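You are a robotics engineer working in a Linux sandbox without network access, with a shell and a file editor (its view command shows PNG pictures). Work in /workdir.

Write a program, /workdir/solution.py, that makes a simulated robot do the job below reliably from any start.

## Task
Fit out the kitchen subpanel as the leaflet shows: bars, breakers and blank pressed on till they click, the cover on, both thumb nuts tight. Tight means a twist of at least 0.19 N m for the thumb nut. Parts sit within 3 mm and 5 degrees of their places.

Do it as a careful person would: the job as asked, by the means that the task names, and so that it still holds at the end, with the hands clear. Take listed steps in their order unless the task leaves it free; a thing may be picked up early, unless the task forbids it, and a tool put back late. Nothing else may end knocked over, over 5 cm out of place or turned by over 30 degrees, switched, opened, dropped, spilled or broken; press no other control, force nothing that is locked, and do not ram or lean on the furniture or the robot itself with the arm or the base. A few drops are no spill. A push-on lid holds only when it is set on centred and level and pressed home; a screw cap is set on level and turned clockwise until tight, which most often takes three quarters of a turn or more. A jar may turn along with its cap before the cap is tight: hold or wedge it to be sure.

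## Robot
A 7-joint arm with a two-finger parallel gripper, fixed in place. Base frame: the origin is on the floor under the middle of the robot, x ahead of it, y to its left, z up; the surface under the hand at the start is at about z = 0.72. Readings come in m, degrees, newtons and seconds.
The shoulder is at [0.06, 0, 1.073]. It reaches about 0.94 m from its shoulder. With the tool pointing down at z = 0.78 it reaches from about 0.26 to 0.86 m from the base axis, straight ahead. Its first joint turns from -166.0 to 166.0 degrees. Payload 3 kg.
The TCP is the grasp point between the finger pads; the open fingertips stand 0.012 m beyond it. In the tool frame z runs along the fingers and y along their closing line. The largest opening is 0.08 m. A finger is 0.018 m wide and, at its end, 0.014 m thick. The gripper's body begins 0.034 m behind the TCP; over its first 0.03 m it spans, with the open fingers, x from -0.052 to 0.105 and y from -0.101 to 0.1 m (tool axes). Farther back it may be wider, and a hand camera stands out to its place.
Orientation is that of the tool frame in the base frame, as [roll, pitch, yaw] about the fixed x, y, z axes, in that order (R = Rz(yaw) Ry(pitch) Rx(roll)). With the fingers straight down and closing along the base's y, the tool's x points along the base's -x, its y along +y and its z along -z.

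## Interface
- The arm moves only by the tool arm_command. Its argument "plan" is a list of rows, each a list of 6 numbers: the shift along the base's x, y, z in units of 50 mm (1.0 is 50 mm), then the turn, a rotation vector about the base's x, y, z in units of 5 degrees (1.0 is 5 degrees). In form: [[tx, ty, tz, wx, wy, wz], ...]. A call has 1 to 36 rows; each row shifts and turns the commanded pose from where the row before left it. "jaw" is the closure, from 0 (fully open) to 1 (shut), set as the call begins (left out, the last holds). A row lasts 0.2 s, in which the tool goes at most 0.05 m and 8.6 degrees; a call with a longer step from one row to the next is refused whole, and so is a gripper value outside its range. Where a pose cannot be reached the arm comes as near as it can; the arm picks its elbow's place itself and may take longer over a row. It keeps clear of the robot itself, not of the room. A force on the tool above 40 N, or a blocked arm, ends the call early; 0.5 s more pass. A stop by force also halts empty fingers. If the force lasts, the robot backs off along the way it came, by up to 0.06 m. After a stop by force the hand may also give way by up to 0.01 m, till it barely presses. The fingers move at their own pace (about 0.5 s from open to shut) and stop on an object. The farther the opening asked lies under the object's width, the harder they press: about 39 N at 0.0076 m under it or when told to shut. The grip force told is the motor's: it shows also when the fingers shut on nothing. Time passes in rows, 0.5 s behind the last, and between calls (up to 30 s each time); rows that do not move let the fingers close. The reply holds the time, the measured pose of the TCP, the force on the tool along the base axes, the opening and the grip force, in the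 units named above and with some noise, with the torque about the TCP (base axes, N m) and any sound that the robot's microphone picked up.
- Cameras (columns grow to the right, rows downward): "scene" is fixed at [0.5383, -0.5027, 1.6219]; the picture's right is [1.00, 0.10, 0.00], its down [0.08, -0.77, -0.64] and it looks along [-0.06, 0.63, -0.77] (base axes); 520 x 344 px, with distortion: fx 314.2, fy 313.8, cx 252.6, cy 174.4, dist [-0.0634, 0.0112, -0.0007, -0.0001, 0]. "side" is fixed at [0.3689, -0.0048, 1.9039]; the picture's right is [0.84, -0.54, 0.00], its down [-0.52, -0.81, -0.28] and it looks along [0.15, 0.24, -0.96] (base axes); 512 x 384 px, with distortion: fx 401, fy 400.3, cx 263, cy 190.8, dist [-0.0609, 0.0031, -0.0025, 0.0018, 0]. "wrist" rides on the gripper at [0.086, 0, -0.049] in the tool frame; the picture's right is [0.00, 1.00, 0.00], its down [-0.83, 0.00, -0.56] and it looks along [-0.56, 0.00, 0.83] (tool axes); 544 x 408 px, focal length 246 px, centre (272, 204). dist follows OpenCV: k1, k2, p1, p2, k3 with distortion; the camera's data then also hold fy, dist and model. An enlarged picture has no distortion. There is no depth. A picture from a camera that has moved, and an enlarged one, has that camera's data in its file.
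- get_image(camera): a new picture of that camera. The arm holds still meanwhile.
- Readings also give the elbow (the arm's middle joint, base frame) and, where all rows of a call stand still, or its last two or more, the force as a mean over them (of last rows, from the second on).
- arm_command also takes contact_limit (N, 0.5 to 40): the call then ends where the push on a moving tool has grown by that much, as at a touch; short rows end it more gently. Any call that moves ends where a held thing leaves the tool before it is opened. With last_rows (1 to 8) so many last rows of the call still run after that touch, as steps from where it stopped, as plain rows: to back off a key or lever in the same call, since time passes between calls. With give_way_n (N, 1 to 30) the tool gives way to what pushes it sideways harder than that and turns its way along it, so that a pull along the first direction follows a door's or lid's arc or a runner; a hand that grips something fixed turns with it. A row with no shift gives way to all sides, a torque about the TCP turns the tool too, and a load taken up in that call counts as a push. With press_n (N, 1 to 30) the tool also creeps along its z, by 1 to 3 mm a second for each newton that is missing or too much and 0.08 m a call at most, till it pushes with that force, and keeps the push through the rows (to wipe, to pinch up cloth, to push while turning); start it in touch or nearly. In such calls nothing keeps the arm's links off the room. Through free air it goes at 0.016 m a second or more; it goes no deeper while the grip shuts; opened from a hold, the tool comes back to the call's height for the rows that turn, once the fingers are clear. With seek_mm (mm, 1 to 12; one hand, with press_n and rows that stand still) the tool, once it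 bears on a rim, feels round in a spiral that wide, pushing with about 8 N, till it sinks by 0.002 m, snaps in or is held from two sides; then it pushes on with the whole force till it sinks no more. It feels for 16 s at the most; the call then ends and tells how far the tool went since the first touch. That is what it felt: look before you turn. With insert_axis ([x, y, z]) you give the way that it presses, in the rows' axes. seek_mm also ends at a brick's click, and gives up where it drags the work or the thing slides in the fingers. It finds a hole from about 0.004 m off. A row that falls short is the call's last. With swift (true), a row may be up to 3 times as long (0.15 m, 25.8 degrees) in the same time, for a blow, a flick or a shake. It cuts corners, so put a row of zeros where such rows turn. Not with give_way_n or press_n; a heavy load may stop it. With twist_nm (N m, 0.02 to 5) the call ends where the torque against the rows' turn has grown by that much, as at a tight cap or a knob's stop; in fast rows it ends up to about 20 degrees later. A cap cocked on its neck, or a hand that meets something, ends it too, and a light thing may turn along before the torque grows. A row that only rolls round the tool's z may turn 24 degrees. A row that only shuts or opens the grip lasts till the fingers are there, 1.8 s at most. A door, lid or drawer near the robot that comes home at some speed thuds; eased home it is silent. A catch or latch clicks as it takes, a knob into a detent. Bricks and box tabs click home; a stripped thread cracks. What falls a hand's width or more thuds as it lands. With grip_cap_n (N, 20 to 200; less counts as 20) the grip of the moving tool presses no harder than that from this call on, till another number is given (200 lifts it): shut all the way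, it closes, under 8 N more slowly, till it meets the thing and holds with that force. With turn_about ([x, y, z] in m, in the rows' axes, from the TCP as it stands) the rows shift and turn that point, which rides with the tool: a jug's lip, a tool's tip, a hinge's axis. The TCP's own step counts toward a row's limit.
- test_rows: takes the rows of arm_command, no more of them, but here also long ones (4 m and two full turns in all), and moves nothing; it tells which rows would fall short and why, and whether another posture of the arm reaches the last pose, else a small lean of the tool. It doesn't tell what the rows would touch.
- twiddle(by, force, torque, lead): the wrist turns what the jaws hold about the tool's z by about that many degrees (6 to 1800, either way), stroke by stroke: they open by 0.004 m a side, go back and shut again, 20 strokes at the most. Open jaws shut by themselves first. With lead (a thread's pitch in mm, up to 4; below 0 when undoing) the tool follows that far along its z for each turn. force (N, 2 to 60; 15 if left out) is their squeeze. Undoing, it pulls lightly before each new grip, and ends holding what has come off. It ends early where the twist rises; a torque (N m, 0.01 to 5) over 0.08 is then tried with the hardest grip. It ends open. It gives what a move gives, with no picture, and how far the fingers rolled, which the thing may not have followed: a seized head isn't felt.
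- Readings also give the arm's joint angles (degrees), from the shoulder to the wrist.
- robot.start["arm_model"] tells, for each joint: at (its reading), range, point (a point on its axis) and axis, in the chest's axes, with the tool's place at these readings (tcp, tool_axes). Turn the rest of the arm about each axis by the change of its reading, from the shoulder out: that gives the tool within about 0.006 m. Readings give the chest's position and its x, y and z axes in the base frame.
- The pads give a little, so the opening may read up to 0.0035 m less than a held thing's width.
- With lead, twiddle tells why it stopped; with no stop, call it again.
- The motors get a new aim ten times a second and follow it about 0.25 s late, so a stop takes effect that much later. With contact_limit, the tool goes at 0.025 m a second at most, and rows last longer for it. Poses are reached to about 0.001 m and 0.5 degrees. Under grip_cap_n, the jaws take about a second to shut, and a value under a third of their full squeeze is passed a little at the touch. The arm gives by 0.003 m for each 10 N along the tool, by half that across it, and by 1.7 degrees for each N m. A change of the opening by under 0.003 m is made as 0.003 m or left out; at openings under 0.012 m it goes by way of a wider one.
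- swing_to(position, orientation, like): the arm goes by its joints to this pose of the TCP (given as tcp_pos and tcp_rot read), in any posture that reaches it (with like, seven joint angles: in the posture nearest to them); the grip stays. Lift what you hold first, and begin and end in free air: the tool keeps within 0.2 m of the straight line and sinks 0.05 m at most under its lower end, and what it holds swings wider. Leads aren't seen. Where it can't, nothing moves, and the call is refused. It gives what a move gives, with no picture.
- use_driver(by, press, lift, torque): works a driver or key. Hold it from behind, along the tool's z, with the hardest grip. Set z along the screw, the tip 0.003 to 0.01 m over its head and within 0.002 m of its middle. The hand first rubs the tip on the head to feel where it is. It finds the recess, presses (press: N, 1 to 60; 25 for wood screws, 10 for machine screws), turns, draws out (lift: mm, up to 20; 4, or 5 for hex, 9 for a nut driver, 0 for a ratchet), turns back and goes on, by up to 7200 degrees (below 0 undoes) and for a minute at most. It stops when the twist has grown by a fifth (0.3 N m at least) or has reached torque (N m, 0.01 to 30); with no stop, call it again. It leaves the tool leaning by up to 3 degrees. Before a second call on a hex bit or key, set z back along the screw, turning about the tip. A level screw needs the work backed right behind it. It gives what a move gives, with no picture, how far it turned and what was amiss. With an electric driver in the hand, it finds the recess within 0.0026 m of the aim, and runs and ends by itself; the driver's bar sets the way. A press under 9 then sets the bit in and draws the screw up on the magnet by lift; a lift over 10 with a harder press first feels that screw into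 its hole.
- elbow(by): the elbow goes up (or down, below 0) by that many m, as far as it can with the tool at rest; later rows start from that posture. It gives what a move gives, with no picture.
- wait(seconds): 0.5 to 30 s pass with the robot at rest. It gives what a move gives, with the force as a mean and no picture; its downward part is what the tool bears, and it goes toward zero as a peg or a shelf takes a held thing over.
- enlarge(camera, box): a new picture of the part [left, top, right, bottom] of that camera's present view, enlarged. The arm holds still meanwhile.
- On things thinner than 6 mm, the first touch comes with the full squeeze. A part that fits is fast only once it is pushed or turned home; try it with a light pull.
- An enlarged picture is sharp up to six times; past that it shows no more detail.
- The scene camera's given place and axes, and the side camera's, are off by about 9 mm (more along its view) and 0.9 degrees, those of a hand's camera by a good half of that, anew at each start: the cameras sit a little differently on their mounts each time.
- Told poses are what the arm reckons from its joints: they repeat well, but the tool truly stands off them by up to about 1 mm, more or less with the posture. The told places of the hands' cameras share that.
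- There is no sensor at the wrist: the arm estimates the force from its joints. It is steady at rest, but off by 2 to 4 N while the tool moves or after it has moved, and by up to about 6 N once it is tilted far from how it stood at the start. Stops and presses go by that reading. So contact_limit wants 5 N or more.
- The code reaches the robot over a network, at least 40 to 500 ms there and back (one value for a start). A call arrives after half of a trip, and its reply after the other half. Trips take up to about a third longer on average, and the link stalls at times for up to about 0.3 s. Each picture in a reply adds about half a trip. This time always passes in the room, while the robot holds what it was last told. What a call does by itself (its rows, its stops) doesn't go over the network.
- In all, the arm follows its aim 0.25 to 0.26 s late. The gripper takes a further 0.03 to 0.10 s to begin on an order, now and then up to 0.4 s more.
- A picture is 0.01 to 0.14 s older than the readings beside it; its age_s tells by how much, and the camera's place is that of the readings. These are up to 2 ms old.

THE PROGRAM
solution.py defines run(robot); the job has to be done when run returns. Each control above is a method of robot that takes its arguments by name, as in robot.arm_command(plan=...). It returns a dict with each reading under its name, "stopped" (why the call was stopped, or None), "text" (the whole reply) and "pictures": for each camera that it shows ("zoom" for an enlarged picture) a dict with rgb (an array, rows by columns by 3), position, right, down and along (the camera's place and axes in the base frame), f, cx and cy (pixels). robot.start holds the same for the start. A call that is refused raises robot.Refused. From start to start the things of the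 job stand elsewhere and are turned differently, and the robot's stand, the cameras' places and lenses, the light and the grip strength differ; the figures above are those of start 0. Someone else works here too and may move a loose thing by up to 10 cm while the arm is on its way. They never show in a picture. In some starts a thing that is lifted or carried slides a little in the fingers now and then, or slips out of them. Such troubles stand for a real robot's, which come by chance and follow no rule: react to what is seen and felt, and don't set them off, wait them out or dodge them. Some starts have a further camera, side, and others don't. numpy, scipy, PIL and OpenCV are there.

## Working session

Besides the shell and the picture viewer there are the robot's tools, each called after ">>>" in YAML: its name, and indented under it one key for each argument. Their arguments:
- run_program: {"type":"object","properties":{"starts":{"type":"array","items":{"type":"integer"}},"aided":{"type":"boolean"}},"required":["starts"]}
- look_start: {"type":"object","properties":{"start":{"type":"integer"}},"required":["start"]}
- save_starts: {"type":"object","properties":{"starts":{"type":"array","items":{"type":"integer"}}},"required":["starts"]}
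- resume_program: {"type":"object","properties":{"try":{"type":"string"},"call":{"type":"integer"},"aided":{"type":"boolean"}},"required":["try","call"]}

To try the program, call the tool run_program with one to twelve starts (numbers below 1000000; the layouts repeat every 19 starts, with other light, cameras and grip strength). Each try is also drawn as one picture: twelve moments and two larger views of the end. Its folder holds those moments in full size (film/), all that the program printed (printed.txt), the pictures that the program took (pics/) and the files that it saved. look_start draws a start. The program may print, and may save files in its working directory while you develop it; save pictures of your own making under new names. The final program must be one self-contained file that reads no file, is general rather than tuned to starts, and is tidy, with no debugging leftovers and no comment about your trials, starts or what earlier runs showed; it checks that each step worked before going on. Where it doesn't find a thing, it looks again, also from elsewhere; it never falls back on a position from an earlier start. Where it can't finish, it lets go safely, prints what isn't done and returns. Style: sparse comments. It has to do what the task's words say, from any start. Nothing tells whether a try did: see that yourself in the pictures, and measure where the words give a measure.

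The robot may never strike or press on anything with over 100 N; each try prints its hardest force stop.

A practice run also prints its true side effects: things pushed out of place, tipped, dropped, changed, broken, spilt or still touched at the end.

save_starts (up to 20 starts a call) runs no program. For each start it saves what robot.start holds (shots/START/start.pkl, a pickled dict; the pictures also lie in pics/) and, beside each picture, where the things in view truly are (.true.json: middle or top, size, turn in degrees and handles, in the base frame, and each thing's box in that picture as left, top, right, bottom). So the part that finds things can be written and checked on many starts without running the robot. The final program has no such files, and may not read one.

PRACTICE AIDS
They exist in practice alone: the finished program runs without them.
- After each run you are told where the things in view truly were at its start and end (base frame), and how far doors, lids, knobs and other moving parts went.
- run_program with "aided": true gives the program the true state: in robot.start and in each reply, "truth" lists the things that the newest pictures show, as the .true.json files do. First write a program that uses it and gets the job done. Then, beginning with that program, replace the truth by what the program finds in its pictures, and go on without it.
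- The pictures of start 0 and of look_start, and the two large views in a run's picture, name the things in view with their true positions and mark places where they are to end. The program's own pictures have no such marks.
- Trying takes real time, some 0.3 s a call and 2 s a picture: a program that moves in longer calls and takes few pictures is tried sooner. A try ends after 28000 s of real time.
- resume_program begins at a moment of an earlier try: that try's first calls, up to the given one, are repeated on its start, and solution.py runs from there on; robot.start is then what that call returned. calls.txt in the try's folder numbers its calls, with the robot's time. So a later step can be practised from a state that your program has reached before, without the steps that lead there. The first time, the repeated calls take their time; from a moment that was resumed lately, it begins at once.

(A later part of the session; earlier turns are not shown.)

```bash
cd /workdir && cat src/j_job.py src/z_run.py
```

```text
# ---------------------------------------------------------------- the job

def slot(number):
    return shift((number - 5) * PITCH * MM, 0, (BED + 1.5) * MM)


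STEPS = [(GROUND_BAR, shift(0, -PINS * MM, (FLOOR + 0.5) * MM)), (NEUTRAL_BAR, shift(0, PINS * MM, (FLOOR + 0.5) * MM)),
         (DOUBLE, slot(1.5)), (RED_BREAKER, slot(3)), (BLUE_BREAKER, slot(4)),
         (YELLOW_BREAKER, slot(6)), (YELLOW_BREAKER, slot(7)), (RED_BREAKER, slot(8)), (BLUE_BREAKER, slot(9)),
         (COVER, shift(z=LEDGE * MM)),
         (NUT, shift(-STUD * MM, 0, (LEDGE + SHEET) * MM)), (NUT, shift(STUD * MM, 0, (LEDGE + SHEET) * MM)),
         (BLANK, shift(z=(LEDGE + SHEET - 4) * MM))]
CROWN = Shape(STUDS + [Solid(apply(seat, solid.corners) / MM) for kind, seat in STEPS if kind in BREAKERS
                       for solid in kind.shape.solids[1:]], [circle(x, 0, 79.8, 2.1) for x in (-STUD, STUD)], step=1.2)
THREAD, HIGH_GRIP, LOW_GRIP, NUT_GAP = 6.3 * MM, 24.7 * MM, 17.5 * MM, 32 * MM
TIGHT = 0.19


class Fitter(Handler):
    """Fits the parts into the panel."""

    current = None

    def get_bearings(self):
        far = self.find_panel()
        self.take_stock(far + self.survey(*WIDE_SURVEY), 0.55)
        if self.lacking():
            self.take_stock(self.survey(*CLOSE_SURVEY), 0.52)

    def plan(self, kind, seats):
        """The next move for a part of this kind. It is looked at closely before anything roundabout is done for it."""
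        self.search(kind)
        self.check_studs()
        strays = [t for t in self.things if t.astray]
        loose = sorted((t for t in self.loose(kind) if not t.astray), key=lambda t: (t is not self.current, t.rest > 0))
        for group, way in itertools.product((strays, loose), (self.next_move, self.awkward_move, self.way_to_clear, self.way_to_push)):
            for thing in group:
                move = way(thing, seats)
                if move:
                    return move
            for thing in group:
                if not thing.confirmed:
                    self.inspect(thing)
                    return self.plan(kind, seats)
        for thing in strays + loose:
            thing.confirmed = False
        raise Trouble(f'the {kind.name} cannot be got at')

    def check_studs(self):
        """A nut that has fallen onto a stud is left there to be screwed down."""
        for thing, seat in itertools.product(self.loose(NUT), [self.panel @ seat for kind, seat in STEPS if kind is NUT]):
            off = apply(inv(seat), thing.centre)
            if thing.confirmed and np.linalg.norm(off[:2]) < 4 * MM and off[2] < 19 * MM and abs(thing.pose[2, 2]) > 0.95:
                thing.pose, thing.astray, thing.fitted = seat, False, True
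                raise Trouble('the nut has fallen onto a stud')

    def fetch(self, kind, seats):
        """Takes a part upright, regripping it as needed. Gives the seat that it can be brought to."""
        seen = None
        for _ in range(24):
            thing, grip, spot = self.plan(kind, seats)
            self.current = thing
            if thing is not seen and not thing.astray:
                seen = thing if self.inspect(thing) else None
                continue
            seen, thing.confirmed = None, False
            if grip.push is not None:
                self.shove(thing, grip)
            elif spot is not None:
                self.take(thing, grip)
                self.set_down(spot)
            elif thing.rest:
                self.roll(thing, grip)
            else:
                self.take(thing, grip)
                return inv(self.panel) @ self.at_seat(kind, [grip], seats)[grip]
        raise Trouble(f'the {kind.name} would not stand up')

    def sight(self, seat):
        """The tool pose that brings the held part to its seat, from one picture of both."""
        kind = self.held.kind
        inside = kind in BARS + BREAKERS
        view = self.look_at_hand(apply(self.panel @ seat, (box(70, 60, 1) if inside else box(40, 30, 1)).corners))
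        others = [(t.kind.bulk, t.pose) for t in self.things if t.fitted and (inside or t.kind not in BREAKERS)]
        others.append((kind.shape, self.arm.tool @ self.in_hand))
        panel, agreement = fit([view], PANEL.shape if inside else CROWN, self.panel, slack(2, 0.2, 0.01, 0.2), (2, 1.2, 0.8, 0.6), others)
        self.local = panel if agreement > (0.5 if inside else 0.65) else self.panel
        self.panel_agreement = agreement
        sag = inv(self.arm.tool) @ self.arm.aim if kind is COVER else UPRIGHT
        return self.local @ seat @ inv(self.in_hand) @ sag

    def lower_to(self, seat, high, low, aside=UPRIGHT):
        """Brings the held part down where there is room beside its seat, and then onto it."""
        arm, beside = self.arm, aside @ seat
        self.travel(raised(self.panel @ beside @ inv(self.in_hand), high))
        goal = self.sight(beside)
        path = [raised(goal, high), raised(goal, low)]
        if self.held.kind in BARS:
            path.append(raised(self.local @ seat @ inv(self.in_hand), low))
        if arm.follow(path, contact_limit=8):
            raise Trouble(f'the {self.held.kind.name} met something over its place')
        goal = self.sight(seat)
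        arm.follow([raised(goal, low)], rest=1)
        arm.follow([raised(goal, -4 * MM)], stride=0.0015, contact_limit=6)
        self.check_hold()

    def height_over(self, seat):
        return (self.arm.tool @ self.in_hand)[2, 3] - (self.panel @ seat)[2, 3]

    def press_till_click(self, snaps):
        arm = self.arm
        for force in (12, 20, 26, 30):
            if arm.snaps == snaps:
                arm.press(force)
        arm.follow([arm.tool])
        return arm.snaps > snaps

    def leave(self, seat):
        thing = self.held
        self.let_go(self.width + (4.5 if thing.kind in BARS else 8) * MM, 0.08)
        thing.pose, thing.fitted = self.panel @ seat, True

    def snap_in(self, seat):
        arm, kind, snaps = self.arm, self.held.kind, self.arm.snaps
        if kind in BARS:
            self.lower_to(seat, 0.078, 0.025, shift(y=-13 * MM - seat[1, 3]))
        elif kind in BREAKERS:
            self.lower_to(seat, 0.078, 0.013, shift(2.5 * MM))
        else:
            self.lower_to(seat, 0.04, 0.017)
        if arm.snaps == snaps and self.height_over(seat) > 4 * MM:
            arm.press(12, seek_mm=4)
        if not self.press_till_click(snaps):
            raise Trouble(f'the {kind.name} did not click')
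        self.leave(seat)

    def lay_on(self, seat):
        """Lowers the cover over the breakers and the studs."""
        for feel in (False, True, True):
            self.lower_to(seat, 0.05, 0.022)
            if feel and self.height_over(seat) > 2.5 * MM:
                self.arm.press(10, seek_mm=4)
            self.look_at_hand()
            corners = apply(inv(self.panel @ seat) @ self.arm.tool @ self.in_hand, rectangle(STUD * MM, 0.05, 0))
            if corners[:, 2].max() < 4.5 * MM:
                return self.leave(seat)
            self.arm.follow([raised(self.arm.tool, 0.003), raised(self.arm.tool, 0.035)], stride=0.008)
        raise Trouble('the cover does not go on')

    def over_stud(self, seat):
        """The tool's pose at the foot of a stud, with the fingers beside the breakers and room to turn."""
        hands = [self.panel @ shift(*seat[:3, 3]) @ spin(EZ, yaw) @ DOWN for yaw in (0, 180)]
        postures, reached = self.linkage.solve([raised(T, 0.03) @ spin(EZ, a) for T in hands for a in (-45, 45)])
        costs = self.linkage.strain(postures) + 100 * ~reached + abs(postures[:, 6] - self.linkage.easy[6].mean()) / 10
        return hands[costs.reshape(2, 2).sum(1).argmin()]

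    def start_nut(self, seat):
        """Sets the nut on the tip of its stud and gives it a first turn."""
        arm, thing = self.arm, self.held
        yaw = heading((inv(self.panel) @ self.over_stud(seat))[:3, 1]) + 15 - heading(self.in_hand[1])
        start = shift(*seat[:3, 3] + THREAD * EZ) @ spin(EZ, yaw)
        self.lower_to(start, 0.035, 0.02)
        for feel in (True, True, False):
            self.look_at_hand()
            if self.height_over(start) < (1.8 if feel else 2.3) * MM:
                break
            if not feel:
                raise Trouble('the nut does not find its stud')
            arm.press(8, seek_mm=4)
            arm.follow([arm.tool])
        arm.follow([raised(arm.aim, -1.5 * MM) @ spin(EZ, 30)])
        self.held, thing.pose, thing.fitted = None, self.panel @ seat, True

    def screw_down(self, seat):
        arm, hand = self.arm, self.local @ inv(self.panel) @ self.over_stud(seat)
        if np.linalg.norm((arm.tool - hand)[:3, 3]) > 0.04:
            arm.jaws(NUT_GAP)
            self.travel(raised(hand, 0.07))
        try:
            self.run_down(hand)
            self.tighten(hand)
        finally:
            arm.follow([raised(arm.aim, 0.02), raised(hand, 0.09)], gap=NUT_GAP, stride=0.02)

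    def nut_height(self, hand):
        """How far the nut on this stud still stands over the cover."""
        arm, foot = self.arm, hand @ DOWN
        arm.follow([raised(hand, HIGH_GRIP)], gap=NUT_GAP, roll=20)
        view = self.view(apply(foot, box(22, 22, (-4, 26)).corners))
        T, agreement = max((fit_part([view], NUT, raised(foot, z * MM), slack(1, 5, 0.3, 10), (3, 2, 1, 0.6))
                            for z in (0, 3, 6)), key=lambda f: f[1])
        if agreement < 0.6:
            self.forget(self.occupant(inv(self.panel) @ foot))
            raise Trouble('the nut is not on its stud')
        return T[2, 3] - foot[2, 3]

    def run_down(self, hand):
        """Spins the nut down by quarter turns, with the fingertips above the breakers."""
        arm, high, before = self.arm, raised(hand, HIGH_GRIP), np.inf
        for _ in range(6):
            height = self.nut_height(hand)
            if height < (0.6 if before - height > 0.3 * MM else 1.3) * MM:
                return
            push = 1.5 * MM * (before - height < 0.5 * MM)
            for _ in range(int(min(4 * height / MM + 1, 14))):
                arm.follow([high @ spin(EZ, -45)], gap=NUT_GAP, roll=20)
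                if arm.follow([raised(high, -push) @ spin(EZ, 45)], gap=SHUT, roll=12) or arm.gap < 0.02:
                    break
            before = height
        raise Trouble('the nut does not run down')

    def stroke(self, hand, gap):
        """A short turn with the fingers deep beside the nut. Gives the twists and the openings along it."""
        arm, low, readings = self.arm, raised(hand, LOW_GRIP), []
        arm.follow([low @ spin(EZ, -20)], gap=NUT_GAP, stride=0.005)
        arm.jaws(gap)
        for yaw in range(-16, 21, 4):
            arm.follow([low @ spin(EZ, yaw)])
            readings.append((arm.reply['wrist_torque'][2], arm.gap))
        return np.transpose(readings)

    def tighten(self, hand):
        """The nut is tight when the wrist feels it and the pads ride over its corners."""
        idle, signs = self.stroke(hand, NUT_GAP)[0].mean(), 0
        for _ in range(16):
            twists, gaps = self.stroke(hand, SHUT)
            felt, rise = np.sort(twists)[-3:].mean() - idle, (gaps - np.minimum.accumulate(gaps)).max()
            signs += felt > TIGHT + (0.06 if rise > 0.5 * MM else 0.25)
            if signs == 2:
                return
        raise Trouble('the nut does not get tight')

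    def occupant(self, seat):
        place = (self.panel @ seat)[:3, 3]
        return next((t for t in self.things if t.fitted and np.linalg.norm(t.pose[:3, 3] - place) < 3 * MM
                     and t.kind is not COVER), None)

    def clear_sides(self, seat):
        """Moves off the small parts that could not be got at with the cover on."""
        self.search(COVER)
        for thing in [t for t in self.loose(NUT) + self.loose(BLANK) if not t.astray]:
            covered = Obstacles(self.bodies(thing) + [(COVER.bulk, self.panel @ seat), (STAND, UPRIGHT)], self.panel)
            grips = grips_at(thing.kind, thing.rest)
            if thing in self.things and not self.usable(thing.pose, grips, covered, 1, 5 * MM) and self.inspect(thing):
                wishes = dict(rest=thing.rest, then=[grip for grip in grips if grip.final or thing.rest])
                move = (self.way_to_move(thing, grips, **wishes)
                        or self.way_to_move(thing, awkward_grips_at(thing.kind, thing.rest), **wishes))
                if move:
                    self.take(*move[:2])
                    self.set_down(move[2])

    def press_again(self, kind, pose):
        """Grips a part where it sits loose and presses it on. Tells whether it clicked."""
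        arm = self.arm
        *_, grip = self.at_seat(kind, [grip for grip in grips_at(kind, 0) if grip.final], [pose])
        goal = raised(pose @ grip.pose, (5 if kind in BREAKERS else 1) * MM)
        arm.jaws(grip.width + 8 * MM)
        self.travel(raised(goal, LIFT))
        self.descend(goal)
        arm.jaws(SHUT)
        clicked = abs(arm.gap - grip.width) < 4 * MM and self.press_till_click(arm.snaps)
        self.let_go(grip.width + 8 * MM)
        return clicked

    def press_home(self):
        """Presses on again what has been heard to pop off."""
        arm, covered = self.arm, any(t.kind is COVER and t.fitted for t in self.things)
        kinds = BREAKERS + (BLANK,) + (() if covered else BARS)
        for thing in sorted(self.things, key=lambda t: np.linalg.norm(t.centre - arm.tool[:3, 3])):
            if arm.pops and thing.fitted and thing.kind in kinds:
                arm.pops -= self.press_again(thing.kind, thing.pose)
        arm.pops = 0

    def blank_fell_in(self, seat):
        """Black on black, a blank that has fallen into its slot is told by feel. It is pressed home there."""
        pose = self.panel @ seat
        if BLANK in self.lacking() and any(np.linalg.norm((place - pose[:3, 3])[:2]) < 0.04 for place in self.missed_at):
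            with contextlib.suppress(Trouble):
                return self.press_again(BLANK, pose)
        return False

    def install(self, kind, seat):
        if kind is COVER:
            self.clear_sides(seat)
        if kind is BLANK and self.blank_fell_in(seat):
            return
        if not (kind is NUT and self.occupant(seat)):
            put = {COVER: self.lay_on, NUT: self.start_nut}.get(kind, self.snap_in)
            put(self.fetch(kind, self.ways_in(kind, seat)))
        if kind is NUT:
            self.screw_down(seat)

    def ways_in(self, kind, seat):
        return [self.panel @ seat @ spin(EZ, yaw) for yaw in range(0, 360, 180 if kind in BARS else max(kind.period, 90))]

    def recover(self):
        """Gets the hand free and empty after a trouble."""
        arm, thing = self.arm, self.held
        if self.panel is None:
            return
        for stray in self.things:
            stray.confirmed &= not stray.astray
        tool, low = arm.tool, self.ground + (0.17 if thing else 0.12) - arm.tool[2, 3]
        if low > 0:
            arm.follow([raised(arm.aim, low)], stride=0.02)
        if thing and arm.gap < self.width - 3 * MM:
            thing.pose, self.held = tool @ self.in_hand, None
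            self.forget(thing)
            self.dropped.add(thing.kind)
        if self.held:
            spot = self.free_spot(thing, self.grip, self.lay)
            if spot is None:
                raise Trouble(f'there is no room to set the {thing.kind.name} down')
            self.set_down(spot)

    def persist(self, action, *args, attempts=12):
        """Does something, clearing up and trying again after each trouble."""
        for attempt in range(attempts):
            try:
                if attempt:
                    self.recover()
                return action(*args)
            except Exception as trouble:
                last = str(trouble)
                print(f'Trouble: {last}.')
        raise Trouble(last)

    def carry_out(self, kind, seat):
        self.persist(self.install, kind, seat)
        self.persist(self.press_home)

    def stand_back(self):
        """Sets down what is still held and takes the hand clear."""
        arm = self.arm
        with contextlib.suppress(Trouble):
            self.persist(self.recover, attempts=4)
        with contextlib.suppress(Trouble):
            self.persist(lambda: self.travel(self.linkage.forward(self.overhead(arm.q))[0][0]), attempts=3)


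def run(robot):
    fitter, done = Fitter(robot), 0
    try:
        fitter.persist(fitter.get_bearings, attempts=3)
        for kind, seat in STEPS:
            fitter.carry_out(kind, seat)
            done += 1
    except Trouble as trouble:
        print(f'Giving up: {trouble}. Not fitted: {", ".join(kind.name for kind, _ in STEPS[done:])}.')
    else:
        print('The subpanel is fitted out.')
    if fitter.panel is not None:
        fitter.stand_back()
```

```bash
cd /workdir && cat src/a_geom.py src/b_models.py src/c_fit.py
```

```text
import collections
import contextlib
import functools
import itertools

import cv2
import numpy as np
from scipy.spatial import ConvexHull, cKDTree
from scipy.spatial.transform import Rotation

MM = 1e-3
EX, EY, EZ = np.eye(3)
WOOD, DARK, RED, BLUE, GREEN, YELLOW, COPPER, BRASS, WHITE, GREY, DULL = range(11)


# ---------------------------------------------------------------- poses

def unit(v):
    return v / np.linalg.norm(v, axis=-1, keepdims=True)


def shift(x=0.0, y=0.0, z=0.0):
    T = np.eye(4)
    T[:3, 3] = x, y, z
    return T


def spin(axis, degrees):
    x, y, z = axis
    K = np.array([[0, -z, y], [z, 0, -x], [-y, x, 0]])
    a = np.radians(degrees)
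    T = np.eye(4)
    T[:3, :3] += np.sin(a) * K + (1 - np.cos(a)) * K @ K
    return T


def frame(R, p):
    T = np.eye(4)
    T[:3, :3], T[:3, 3] = R, p
    return T


def inv(T):
    return frame(T[:3, :3].T, -T[:3, :3].T @ T[:3, 3])


def apply(T, points):
    return np.asarray(points) @ T[:3, :3].T + T[:3, 3]


def twist(v):
    return frame(Rotation.from_rotvec(v[3:]).as_matrix(), v[:3])


def untwist(T):
    return np.r_[T[:3, 3], Rotation.from_matrix(T[:3, :3]).as_rotvec()]


def apart(A, B):
    """Distance (m) and angle (degrees) between two poses."""
    d = untwist(inv(A) @ B)
    return np.linalg.norm(d[:3]), np.degrees(np.linalg.norm(d[3:]))


def heading(v):
    return np.degrees(np.arctan2(v[1], v[0]))


def wrap(degrees, period=360):
    return (degrees + period / 2) % period - period / 2


def raised(T, dz):
    return shift(z=dz) @ T


def backed(tool, distance):
    """The hand drawn back as steeply as it can go without its pads scraping."""
    return shift(*distance * unit(EZ - tool[2, 1] * tool[:3, 1])) @ tool


DOWN = spin(EY, 180)


# ---------------------------------------------------------------- shapes

class Solid:
    """A convex body; its corners are given in mm."""

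    def __init__(self, corners, tone=None, outlined=True):
        self.corners = np.array(corners, float) * MM
        self.tone, self.outlined = tone, outlined
        planes = ConvexHull(self.corners).equations
        self.planes = planes[np.sort(np.unique(planes.round(5) + 0.0, axis=0, return_index=True)[1])]
        self.touch = abs(self.corners @ self.planes[:, :3].T + self.planes[:, 3]) < 1e-6
        self.lo, self.hi = self.corners.min(0), self.corners.max(0)

    def edges(self):
        for i, j in itertools.combinations(range(len(self.corners)), 2):
            faces = np.flatnonzero(self.touch[i] & self.touch[j])
            if len(faces) == 2:
                yield self.corners[i], self.corners[j], *self.planes[faces, :3]

    def surface(self, spacing):
        """Points spread over the faces, with their normals."""
        for plane, on in zip(self.planes, self.touch.T):
            face, n = self.corners[on], plane[:3]
            u = unit(np.cross(n, np.eye(3)[np.argmin(abs(n))]))
            axes = np.array([u, np.cross(n, u)])
            flat = face @ axes.T
            grids = []
            for lo, hi in zip(flat.min(0), flat.max(0)):
                count = max(1, round((hi - lo) / spacing))
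                grids.append(lo + (np.arange(count) + 0.5) * (hi - lo) / count)
            if np.ptp(flat, axis=0).min() > 2.5 * MM:
                points = np.array(list(itertools.product(*grids))) @ axes - plane[3] * n
                for p in points[self.depth(points) < 1e-6]:
                    yield p, n

    def depth(self, points):
        """Roughly the distance from the body; negative inside."""
        return (points @ self.planes[:, :3].T + self.planes[:, 3]).max(-1)

    def hides(self, points, eye, grow):
        height = points @ self.planes[:, :3].T + self.planes[:, 3] - grow
        rate = (eye - points) @ self.planes[:, :3].T
        t = -height / np.where(abs(rate) < 1e-12, 1e-12, rate)
        entry = np.where(rate < 0, t, 0).max(-1).clip(0)
        leave = np.where(rate >= 0, t, 1).min(-1).clip(None, 1)
        return entry < leave

    def range_along(self, eye, rays, grow):
        """How far rays from eye go before they meet the body."""
        rate = rays @ self.planes[:, :3].T
        t = (grow - eye @ self.planes[:, :3].T - self.planes[:, 3]) / np.where(abs(rate) < 1e-12, 1e-12, rate)
        entry, leave = np.where(rate < 0, t, 0).max(-1), np.where(rate >= 0, t, np.inf).min(-1)
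        return np.where(entry < leave, entry, np.inf)

    def may_show(self, tone):
        """Anything can be printed on white, and yellow may pass for brass."""
        return (self.tone in (tone, WHITE) or (self.tone, tone) == (YELLOW, BRASS)
                or (self.tone in (DULL, None) and tone in (DARK, GREY)))


def span(v):
    return (-v, v) if np.isscalar(v) else v


def box(x, y, z, tone=None, outlined=True):
    return Solid(list(itertools.product(span(x), span(y), span(z))), tone, outlined)


def taper(levels, tone=None, outlined=True):
    """A body through rectangles (x, y, z) stacked along z."""
    return Solid([(a, b, z) for x, y, z in levels for a in span(x) for b in span(y)], tone, outlined)


def circle(x, y, z, radius, sides=12):
    a = np.arange(sides) * 2 * np.pi / sides
    return np.c_[x + radius * np.cos(a), y + radius * np.sin(a), np.full(sides, z)]


def prism(x, y, z, radius, tone=None, outlined=True, sides=12):
    return Solid(np.vstack([circle(x, y, h, radius, sides) for h in z]), tone, outlined)


def rectangle(x, y, z):
    (x0, x1), (y0, y1) = span(x), span(y)
    return np.array([[x0, y0, z], [x1, y0, z], [x1, y1, z], [x0, y1, z]])


class Shape:
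    """Solids and flat outlines (mm, anticlockwise seen from outside), sampled for fitting to pictures."""

    def __init__(self, solids, marks=(), step=2.0, patch=8.0):
        self.solids = solids
        lines = [e for s in solids if s.outlined for e in s.edges()]
        for mark in marks:
            mark = np.array(mark, float) * MM
            n = unit(np.cross(mark[1] - mark[0], mark[2] - mark[1]))
            lines += [(a, b, n, -n) for a, b in zip(mark, np.roll(mark, -1, 0))]
        rows = [np.zeros((0, 12))]
        for a, b, n1, n2 in lines:
            count = max(1, round(np.linalg.norm(b - a) / (step * MM)))
            t = (np.arange(count)[:, None] + 0.5) / count
            rows.append(np.c_[a + t * (b - a), np.tile(np.r_[unit(b - a), n1, n2], (count, 1))])
        self.points, self.tangents, self.left, self.right = np.hsplit(np.vstack(rows), 4)
        self.is_mark = (self.left * self.right).sum(1) < -0.999
        spots = [(p, n, s.tone) for s in solids if s.tone is not None for p, n in s.surface(patch * MM)]
        self.spots, self.normals, self.tones = (np.array([s[i] for s in spots]) for i in range(3))
        self.corners = np.vstack([s.corners for s in solids])
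        self.lo, self.hi = self.corners.min(0), self.corners.max(0)
        self.centre = (self.lo + self.hi) / 2
        self.radius = np.linalg.norm(self.hi - self.lo) / 2

    def cloud(self):
        """Points all over the shape, for keeping clear of it."""
        points = [p for s in self.solids for p, _ in s.surface(12 * MM)]
        for a, b, *_ in (e for s in self.solids for e in s.edges()):
            points += list(np.linspace(a, b, int(np.linalg.norm(b - a) / (6 * MM)) + 2))
        return np.unique(np.round(points, 4), axis=0)

    @functools.cache
    def toned(self, tone):
        return Shape([s for s in self.solids if s.may_show(tone)], step=50, patch=50)

    def distance(self, points, most):
        """Roughly how near the points come, up to most."""
        points = points[((points > self.lo - most) & (points < self.hi + most)).all(1)]
        return min(most, self.depth(points).min()) if len(points) else most

    def hides(self, points, eye, grow=-0.2 * MM):
        hidden = np.zeros(len(points), bool)
        for solid in self.solids:
            hidden |= solid.hides(points, eye, grow)
        return hidden

    def depth(self, points):
        return np.min([s.depth(points) for s in self.solids], 0)

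    def outline(self, eye):
        """Which edge points can be seen from eye."""
        ray = unit(eye - self.points)
        a, b = (ray * self.left).sum(1), (ray * self.right).sum(1)
        sharp = (self.left * self.right).sum(1) < 0.3
        shown = np.where(self.is_mark, a > 0.15, (a * b < 0) | (sharp & (np.minimum(a, b) > 0.15)))
        index = np.flatnonzero(shown)
        return index[~self.hides(self.points[index], eye)]


# ---------------------------------------------------------------- the things, in mm

PITCH, FLOOR, BED, RIM, LEDGE, SHEET, STUD, PINS = 25.8, 13.5, 18.5, 66.0, 68.0, 2.0, 138.0, 72.0
BENCH = np.array([[-0.65, -0.22], [0.65, 0.51]])
UPRIGHT = np.eye(4)
STUDS = [Solid(np.vstack([circle(x, 0, z, r) for z, r in ((64, 2.9), (77.2, 2.9), (79.8, 2.1))])) for x in (-STUD, STUD)]
SLOTS = np.arange(-4, 5) * PITCH
STAB_ROW = Shape([box(104, (13.5, 26.5), (BED, 28))])
PRONGS = Shape([box((x - 0.6, x + 0.6), (13.5, 26.5), (BED, 30), None, False) for x in SLOTS]
               + [prism(x, y, (FLOOR, 20.3), 3, sides=8) for x in (-40, 40) for y in (-PINS, PINS)])


class Kind:
    """A sort of part: its shape, the tone to seek it by, the ways it mostly lies and those it may fall into."""

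    def __init__(self, name, shape, tone, rests, odd=(), period=360, blur=6.0, bulk=None):
        self.name, self.shape, self.tone, self.period, self.blur = name, shape, tone, period, blur * MM
        self.bulk = Shape(bulk, step=5) if bulk else shape
        self.rests, self.odd_rests = ([self.grounded(R) for R in group] for group in (rests, odd))

    def lowest(self, T):
        return apply(T, self.shape.corners)[:, 2].min()

    def grounded(self, T, ground=0.0):
        return raised(T, ground - self.lowest(T))


def breaker(name, tone, half):
    nose = taper([(half, 22, 44), (half, 22, 58.5), (half - 1.4, 20.6, 60)], tone)
    toggle = box(half - 7.9, (-7.6, -1.4), (59, 68.4), DARK)
    screws = [circle(x, -30.3, 46.3, 3.2) for x in ([0] if half < 20 else [-PITCH / 2, PITCH / 2])]
    shape = Shape([box(half - 0.1, 37.8, (0.1, 45.4), DARK), nose, toggle], screws, step=1.5, patch=7)
    return Kind(name, shape, tone, [UPRIGHT, spin(EY, 90), spin(EY, -90)], [spin(EX, 90), spin(EX, -90)])


def bar(name, base, metal, tone):
    marks = [circle(x, 0, 0, 3.6)[::-1] for x in (-40, 40)]
    for x in np.arange(-4, 5) * 11:
        hole = circle(x, 14, 5.8, 1.9, 8)[:, [0, 2, 1]]
        marks += [hole[::-1], hole * [1, -1, 1], circle(x, 0, 22, 3.2, 8)]
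    shape = Shape([box(54.8, 7.75, (0, 9), base), box(51.7, 5.8, (8, 20.7), metal)], marks, step=1.5, patch=7)
    return Kind(name, shape, tone, [UPRIGHT, spin(EX, 99.6)], [spin(EX, -99.6)], blur=4)


def cover():
    sheet = [box(155, y, (0, SHEET), GREY, False) for y in ((-110, -23.8), (23.8, 110))]
    sheet += [box(x, 23.8, (0, SHEET), GREY, False) for x in ((-155, -117.3), (117.3, 155))]
    labels = [box(60, (y - 10, y + 10), (1, SHEET + 0.2), YELLOW) for y in (-88, 88)]
    handles = [box(40.8, (y - 4.5, y + 4.5), (23, 35), DARK) for y in (-50, 50)]
    posts = [prism(x, y, (1, 24), 4, outlined=False, sides=6) for x in (-34, 34) for y in (-50, 50)]
    marks = [rectangle(154.8, 109.7, SHEET), rectangle(117.4, 23.6, SHEET)]
    marks += [circle(x, 0, SHEET, 4) for x in (-STUD, STUD)]
    return Kind('cover', Shape(sheet + labels + handles + posts, marks, step=3, patch=16), YELLOW, [UPRIGHT], period=180)


def thumb_nut():
    solids = [prism(0, 0, (4.2, 16), 13.2, BRASS), prism(0, 0, (0, 4.5), 8.1, BRASS)]
    shape = Shape(solids, [circle(0, 0, 16, 3.1), circle(0, 0, 0, 4.4)[::-1]], step=1.2, patch=5)
    return Kind('thumb nut', shape, BRASS, [UPRIGHT], [spin(EX, 90), spin(EX, 180)], period=30)


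def blank():
    solids = [box(11.6, 22.7, (0, 4), DARK), box(12, 27.6, (3.3, 6.1), DARK), box(4.6, 16.6, (5.5, 22.6), DARK)]
    odd = [spin(EY, 114), spin(EY, -114), spin(EY, 180)]
    return Kind('blank', Shape(solids, step=1.2, patch=6), DARK, [UPRIGHT], odd, period=180)


def panel():
    walls = [box(155, y, (FLOOR, RIM), DULL, False) for y in ((-110, -106), (106, 110))]
    walls += [box(x, 110, (FLOOR, RIM), DULL, False) for x in ((-155, -151), (151, 155))]
    floor = [box(167, 122, (0, 9), None, False), box(155, 110, (9, FLOOR), DULL, False)]
    bed = [box(121.2, 43.7, (FLOOR, BED), DARK, False), box(116.3, (13.6, 26.4), (BED - 1, BED + 0.8), COPPER, False)]
    rails = [box(121.2, y, (FLOOR, 22.5), None, False) for y in ((-43.7, -39.5), (39.5, 43.7))]
    labels = [box((x - 7.1, x + 7.1), (-58.1, -43.9), (FLOOR - 1, FLOOR + 0.25), WHITE, False) for x in SLOTS]
    posts = [prism(x, 0, (FLOOR, RIM - 1), 7) for x in (-STUD, STUD)]
    marks = [rectangle(154.9, 109.9, RIM), rectangle(151, 106, RIM), rectangle(116.3, (13.6, 26.4), BED + 0.8)]
    marks += [rectangle((x - 7.1, x + 7.1), (-58.1, -43.9), FLOOR + 0.25) for x in SLOTS]
    solids = walls + floor + bed + rails + labels + posts + STUDS + PRONGS.solids
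    bulk = walls + floor + bed + rails + [box((x - 7, x + 7), 7, (0, 80)) for x in (-STUD, STUD)]
    return Kind('panel', Shape(solids, marks, step=3, patch=22), COPPER, [UPRIGHT], blur=45, bulk=bulk)


def leaflet():
    face = [(x, y, z) for x in (-210, 210) for y, z in ((0, 0), (143, 265), (147, 263), (5, 0))]
    prop = [(x, y, z) for x in (-205, 205) for y, z in ((6, 0), (100, 172), (185, 0))]
    return Kind('leaflet', Shape([Solid(face, WHITE), Solid(prop, None, False)], step=8, patch=40), WHITE, [UPRIGHT], blur=60)


PANEL, LEAFLET, COVER = panel(), leaflet(), cover()
GROUND_BAR, NEUTRAL_BAR = bar('ground bar', GREEN, COPPER, GREEN), bar('neutral bar', GREY, DULL, GREY)
DOUBLE = breaker('double breaker', GREEN, 25.3)
RED_BREAKER, BLUE_BREAKER, YELLOW_BREAKER = (
    breaker(name + ' breaker', tone, 12.4) for name, tone in (('red', RED), ('blue', BLUE), ('yellow', YELLOW)))
NUT, BLANK = thumb_nut(), blank()
BARS, BREAKERS = (GROUND_BAR, NEUTRAL_BAR), (DOUBLE, RED_BREAKER, BLUE_BREAKER, YELLOW_BREAKER)
STOCK = {COVER: 1, DOUBLE: 1, RED_BREAKER: 2, BLUE_BREAKER: 2, YELLOW_BREAKER: 2, GROUND_BAR: 1, NUT: 2,
         NEUTRAL_BAR: 1, BLANK: 1}

COVERED = Shape([box(155, y, (-60, SHEET)) for y in ((-110, -24), (24, 110))]
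                + [box(x, 110, (-60, SHEET)) for x in ((-155, -14), (14, 155))], step=50)
STAND = Shape([box((-50, 195), 185, (690, 760)), prism(60, 0, (750, 1150), 105, sides=8)], step=50)
FINGER = Shape([box(9.5, (0, 14.5), (-8, 12)), taper([(10, (4, 16), -8), (11, (8, 27), -24), (11, (0, 27), -40)])])
PALM = Shape([taper([(23, 102, -34), (33, 104, -50), (33, 104, -100)]), box((-54, -25), 17, (-80, -36)),
              Solid([(x, y, z) for x, z in ((97, -41), (113, -65), (92, -81), (25, -85), (25, -55)) for y in (-15, 15)]),
              prism(0, 0, (-170, -100), 48, sides=8), box(35, (0, 96), (-150, -100))], step=50)


def fingers(tool, gap):
    return [(FINGER, tool @ spin(EZ, a) @ shift(y=gap / 2)) for a in (0, 180)]


# ---------------------------------------------------------------- pictures

class View:
    """A picture of the wrist camera. The mount's correction is shared by all views."""

    def __init__(self, picture, tool, gap, mount):
        self.rgb = np.asarray(picture['rgb'], np.uint8)
        self.smooth = cv2.GaussianBlur(np.sqrt(self.rgb + np.float32(8)) * 2048, (0, 0), 0.8).astype(np.uint16)
        self.f, self.middle = picture['f'], np.array([picture['cx'], picture['cy']]) - 0.5
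        axes = np.c_[picture['right'], picture['down'], picture['along']]
        self.told = frame(Rotation.from_matrix(axes).as_matrix(), picture['position'])
        self.tool, self.gap, self.mount = tool, gap, mount
        self.size = np.array(self.rgb.shape[1::-1])
        self.maps = None

    @property
    def pose(self):
        return self.told @ self.mount

    def pixels(self, local):
        return self.f * local[..., :2] / local[..., 2:].clip(1e-3) + self.middle

    def project(self, points):
        return self.pixels(apply(inv(self.pose), points))

    def inside(self, uv, margin=0):
        return ((uv > margin) & (uv < self.size - 1 - margin)).all(-1)

    def on_plane(self, uv, z):
        pose = self.pose
        rays = np.c_[(np.atleast_2d(uv) - self.middle) / self.f, np.ones(np.size(uv) // 2)] @ pose[:3, :3].T
        return pose[:3, 3] + rays * ((z - pose[2, 3]) / rays[:, 2:].clip(None, -1e-3))

    def blocked(self, points, others):
        """Which of the points lie behind the fingers or behind one of others, given as (shape, pose)."""
        eye = self.pose[:3, 3]
        hidden = np.zeros(len(points), bool)
        if len(points):
            rays = unit(points - eye)
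            for shape, T in list(others) + fingers(self.tool, self.gap):
                to = apply(T, shape.centre) - eye
                near = np.linalg.norm(np.cross(rays, to), axis=1) < shape.radius + 2 * MM
                if near.any():
                    back = inv(T)
                    hidden[near] |= shape.hides(apply(back, points[near]), apply(back, eye), 0.8 * MM)
        return hidden


def sample(image, uv):
    flat = uv.reshape(-1, uv.shape[-2], 2).astype(np.float32)
    out = cv2.remap(image, flat, None, cv2.INTER_LINEAR, borderMode=cv2.BORDER_REPLICATE)
    return out.reshape(uv.shape[:-1] + image.shape[2:]).astype(np.float32)


class Edges:
    """The edges of a shape that one view shows, and where they are found in it."""

    def __init__(self, view, shape, T, others):
        self.view, self.shape = view, shape
        index = shape.outline(apply(inv(T), view.pose[:3, 3]))
        world = apply(T, shape.points[index])
        keep = view.inside(view.project(world), 4)
        keep[keep] = ~view.blocked(world[keep], others)
        self.index = index[keep]

    def search(self, T, reach):
        """Looks across each edge, as far as reach (m), for the strongest step."""
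        view = self.view
        M = inv(view.pose) @ T
        local = apply(M, self.shape.points[self.index])
        uv = view.pixels(local)
        along = view.pixels(local + self.shape.tangents[self.index] @ M[:3, :3].T * 1e-4) - uv
        self.scale = view.f / local[:, 2]
        lengthwise = np.linalg.norm(along, axis=1) / (1e-4 * self.scale)
        along = unit(along + 1e-12)
        self.normal = along[:, ::-1] * [1, -1]
        pixels = max(reach * np.median(self.scale), 1.5)
        steps = np.arange(-np.ceil(pixels) - 2, np.ceil(pixels) + 3)
        grid = uv[:, None] + steps[:, None] * self.normal[:, None]
        profile = sum(sample(view.smooth, grid + k * along[:, None]) for k in (-1.5, 0, 1.5)) / (3 * 128)
        slope = np.linalg.norm(profile[:, 2:] - profile[:, :-2], axis=2) / 2
        mid = slope[:, 1:-1]
        peaks = (mid >= slope[:, :-2]) & (mid > slope[:, 2:])
        merit = peaks * np.sqrt(mid) * np.exp(-0.5 * (steps[2:-2] / (0.7 * pixels)) ** 2)
        k, rows = merit.argmax(1) + 1, np.arange(len(uv))
        a, b, c = slope[rows, k - 1], slope[rows, k], slope[rows, k + 1]
        offset = steps[k + 1] + (0.5 * (a - c) / np.minimum(a - 2 * b + c, -1e-6)).clip(-0.5, 0.5)
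        self.found = uv + offset[:, None] * self.normal
        self.weight = (merit.max(1) > 0) * (lengthwise > 0.25) * ((b - 1.5) / 8).clip(0, 1)
        self.sigma = max(0.3 * pixels, 0.5)

    def equations(self, T):
        """Misfits (pixels) and their rates by a twist of the shape and by one of the camera."""
        M = inv(self.view.pose) @ T
        points = self.shape.points[self.index]
        local = apply(M, points)
        misfit = ((self.found - self.view.pixels(local)) * self.normal).sum(1)
        pull = np.c_[self.normal, -(self.normal * local[:, :2]).sum(1) / local[:, 2]] * (self.view.f / local[:, 2:])
        own = pull @ M[:3, :3]
        weight = self.weight / (1 + (misfit / self.sigma) ** 2) ** 2 / self.sigma ** 2
        return misfit, weight, np.c_[own, np.cross(points, own)], -np.c_[pull, np.cross(local, pull)]

    def agreement(self, T):
        """Per point, how well an edge of the picture lies on the model's."""
        misfit = self.equations(T)[0]
        return (self.weight > 0.1) * (abs(misfit) < np.maximum(0.9, 0.45 * MM * self.scale))


def slack(xy, z, tilt, yaw):
    """How far (mm, degrees) a pose may be off along and about the base's axes."""
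    return np.r_[np.array([xy, xy, z]) * MM, np.radians([tilt, tilt, yaw])]


def fit(views, shape, T, loose, reaches=(4, 2, 1, 0.6), others=(), axes=np.eye(3)):
    """Moves the shape onto the edges in the views. Gives the pose and the share of edge points that agree."""
    start, edges = T, []
    basis = np.kron(np.eye(2), axes.T @ T[:3, :3])
    prior = basis.T @ np.diag(loose ** -2.0) @ basis * 20
    for reach in reaches:
        edges = [e for e in (Edges(v, shape, T, others) for v in views) if len(e.index) > 8]
        for _ in range(2):
            for e in edges:
                e.search(T, reach * MM)
            for _ in range(2):
                H, g = prior.copy(), -prior @ untwist(inv(start) @ T)
                for e in edges:
                    misfit, weight, J, _ = e.equations(T)
                    H += J.T @ (J * weight[:, None])
                    g += J.T @ (weight * misfit)
                T = T @ twist(np.linalg.solve(H, g))
    return T, np.concatenate([e.agreement(T) for e in edges]).mean() if edges else 0.0


def fit_part(views, kind, T, *args):
    """Like fit. A nut counts as round: it keeps the turn that it is given."""
    if kind is not NUT:
        return fit(views, kind.shape, T, *args)
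    found, agreement = max((fit(views, kind.shape, T @ spin(EZ, yaw), *args) for yaw in (0, 10, 20)), key=lambda f: f[1])
    return found @ spin(EZ, heading((inv(found) @ T)[:, 0])), agreement


def calibrate(views, shape, T):
    """Fits the camera's mount and a fixed shape's pose together; each view may be off a little besides."""
    mount, start, told = views[0].mount, T, [v.told for v in views]
    sizes = [slack(30, 1, 0.01, 10), slack(8, 8, 0.5, 0.5)] + [slack(0.1, 0.1, 0.015, 0.015)] * len(views)
    prior = np.diag(np.concatenate(sizes) ** -2.0)
    for reach in (18, 14, 10, 7, 5, 3, 2, 1.2, 0.8, 0.6):
        edges = [Edges(v, shape, T, ()) for v in views]
        for _ in range(4):
            off = [inv(start) @ T, mount] + [inv(U) @ v.told for U, v in zip(told, views)]
            H, g = prior.copy(), -prior @ np.concatenate([untwist(U) for U in off])
            for i, e in enumerate(edges):
                if len(e.index) > 8:
                    e.search(T, reach * MM)
                    misfit, weight, J, C = e.equations(T)
                    A = np.zeros((len(misfit), len(g)))
                    A[:, :12], A[:, 12 + 6 * i:18 + 6 * i] = np.c_[J, C], C
                    H += A.T @ (A * weight[:, None])
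                    g += A.T @ (weight * misfit)
            steps = [twist(v) for v in np.linalg.solve(H, g).reshape(-1, 6)]
            T, mount[:] = T @ steps[0], mount @ steps[1]
            for view, step in zip(views, steps[2:]):
                view.told = view.told @ step
    return T, np.concatenate([e.agreement(T) for e in edges if len(e.index) > 8]).mean()
```

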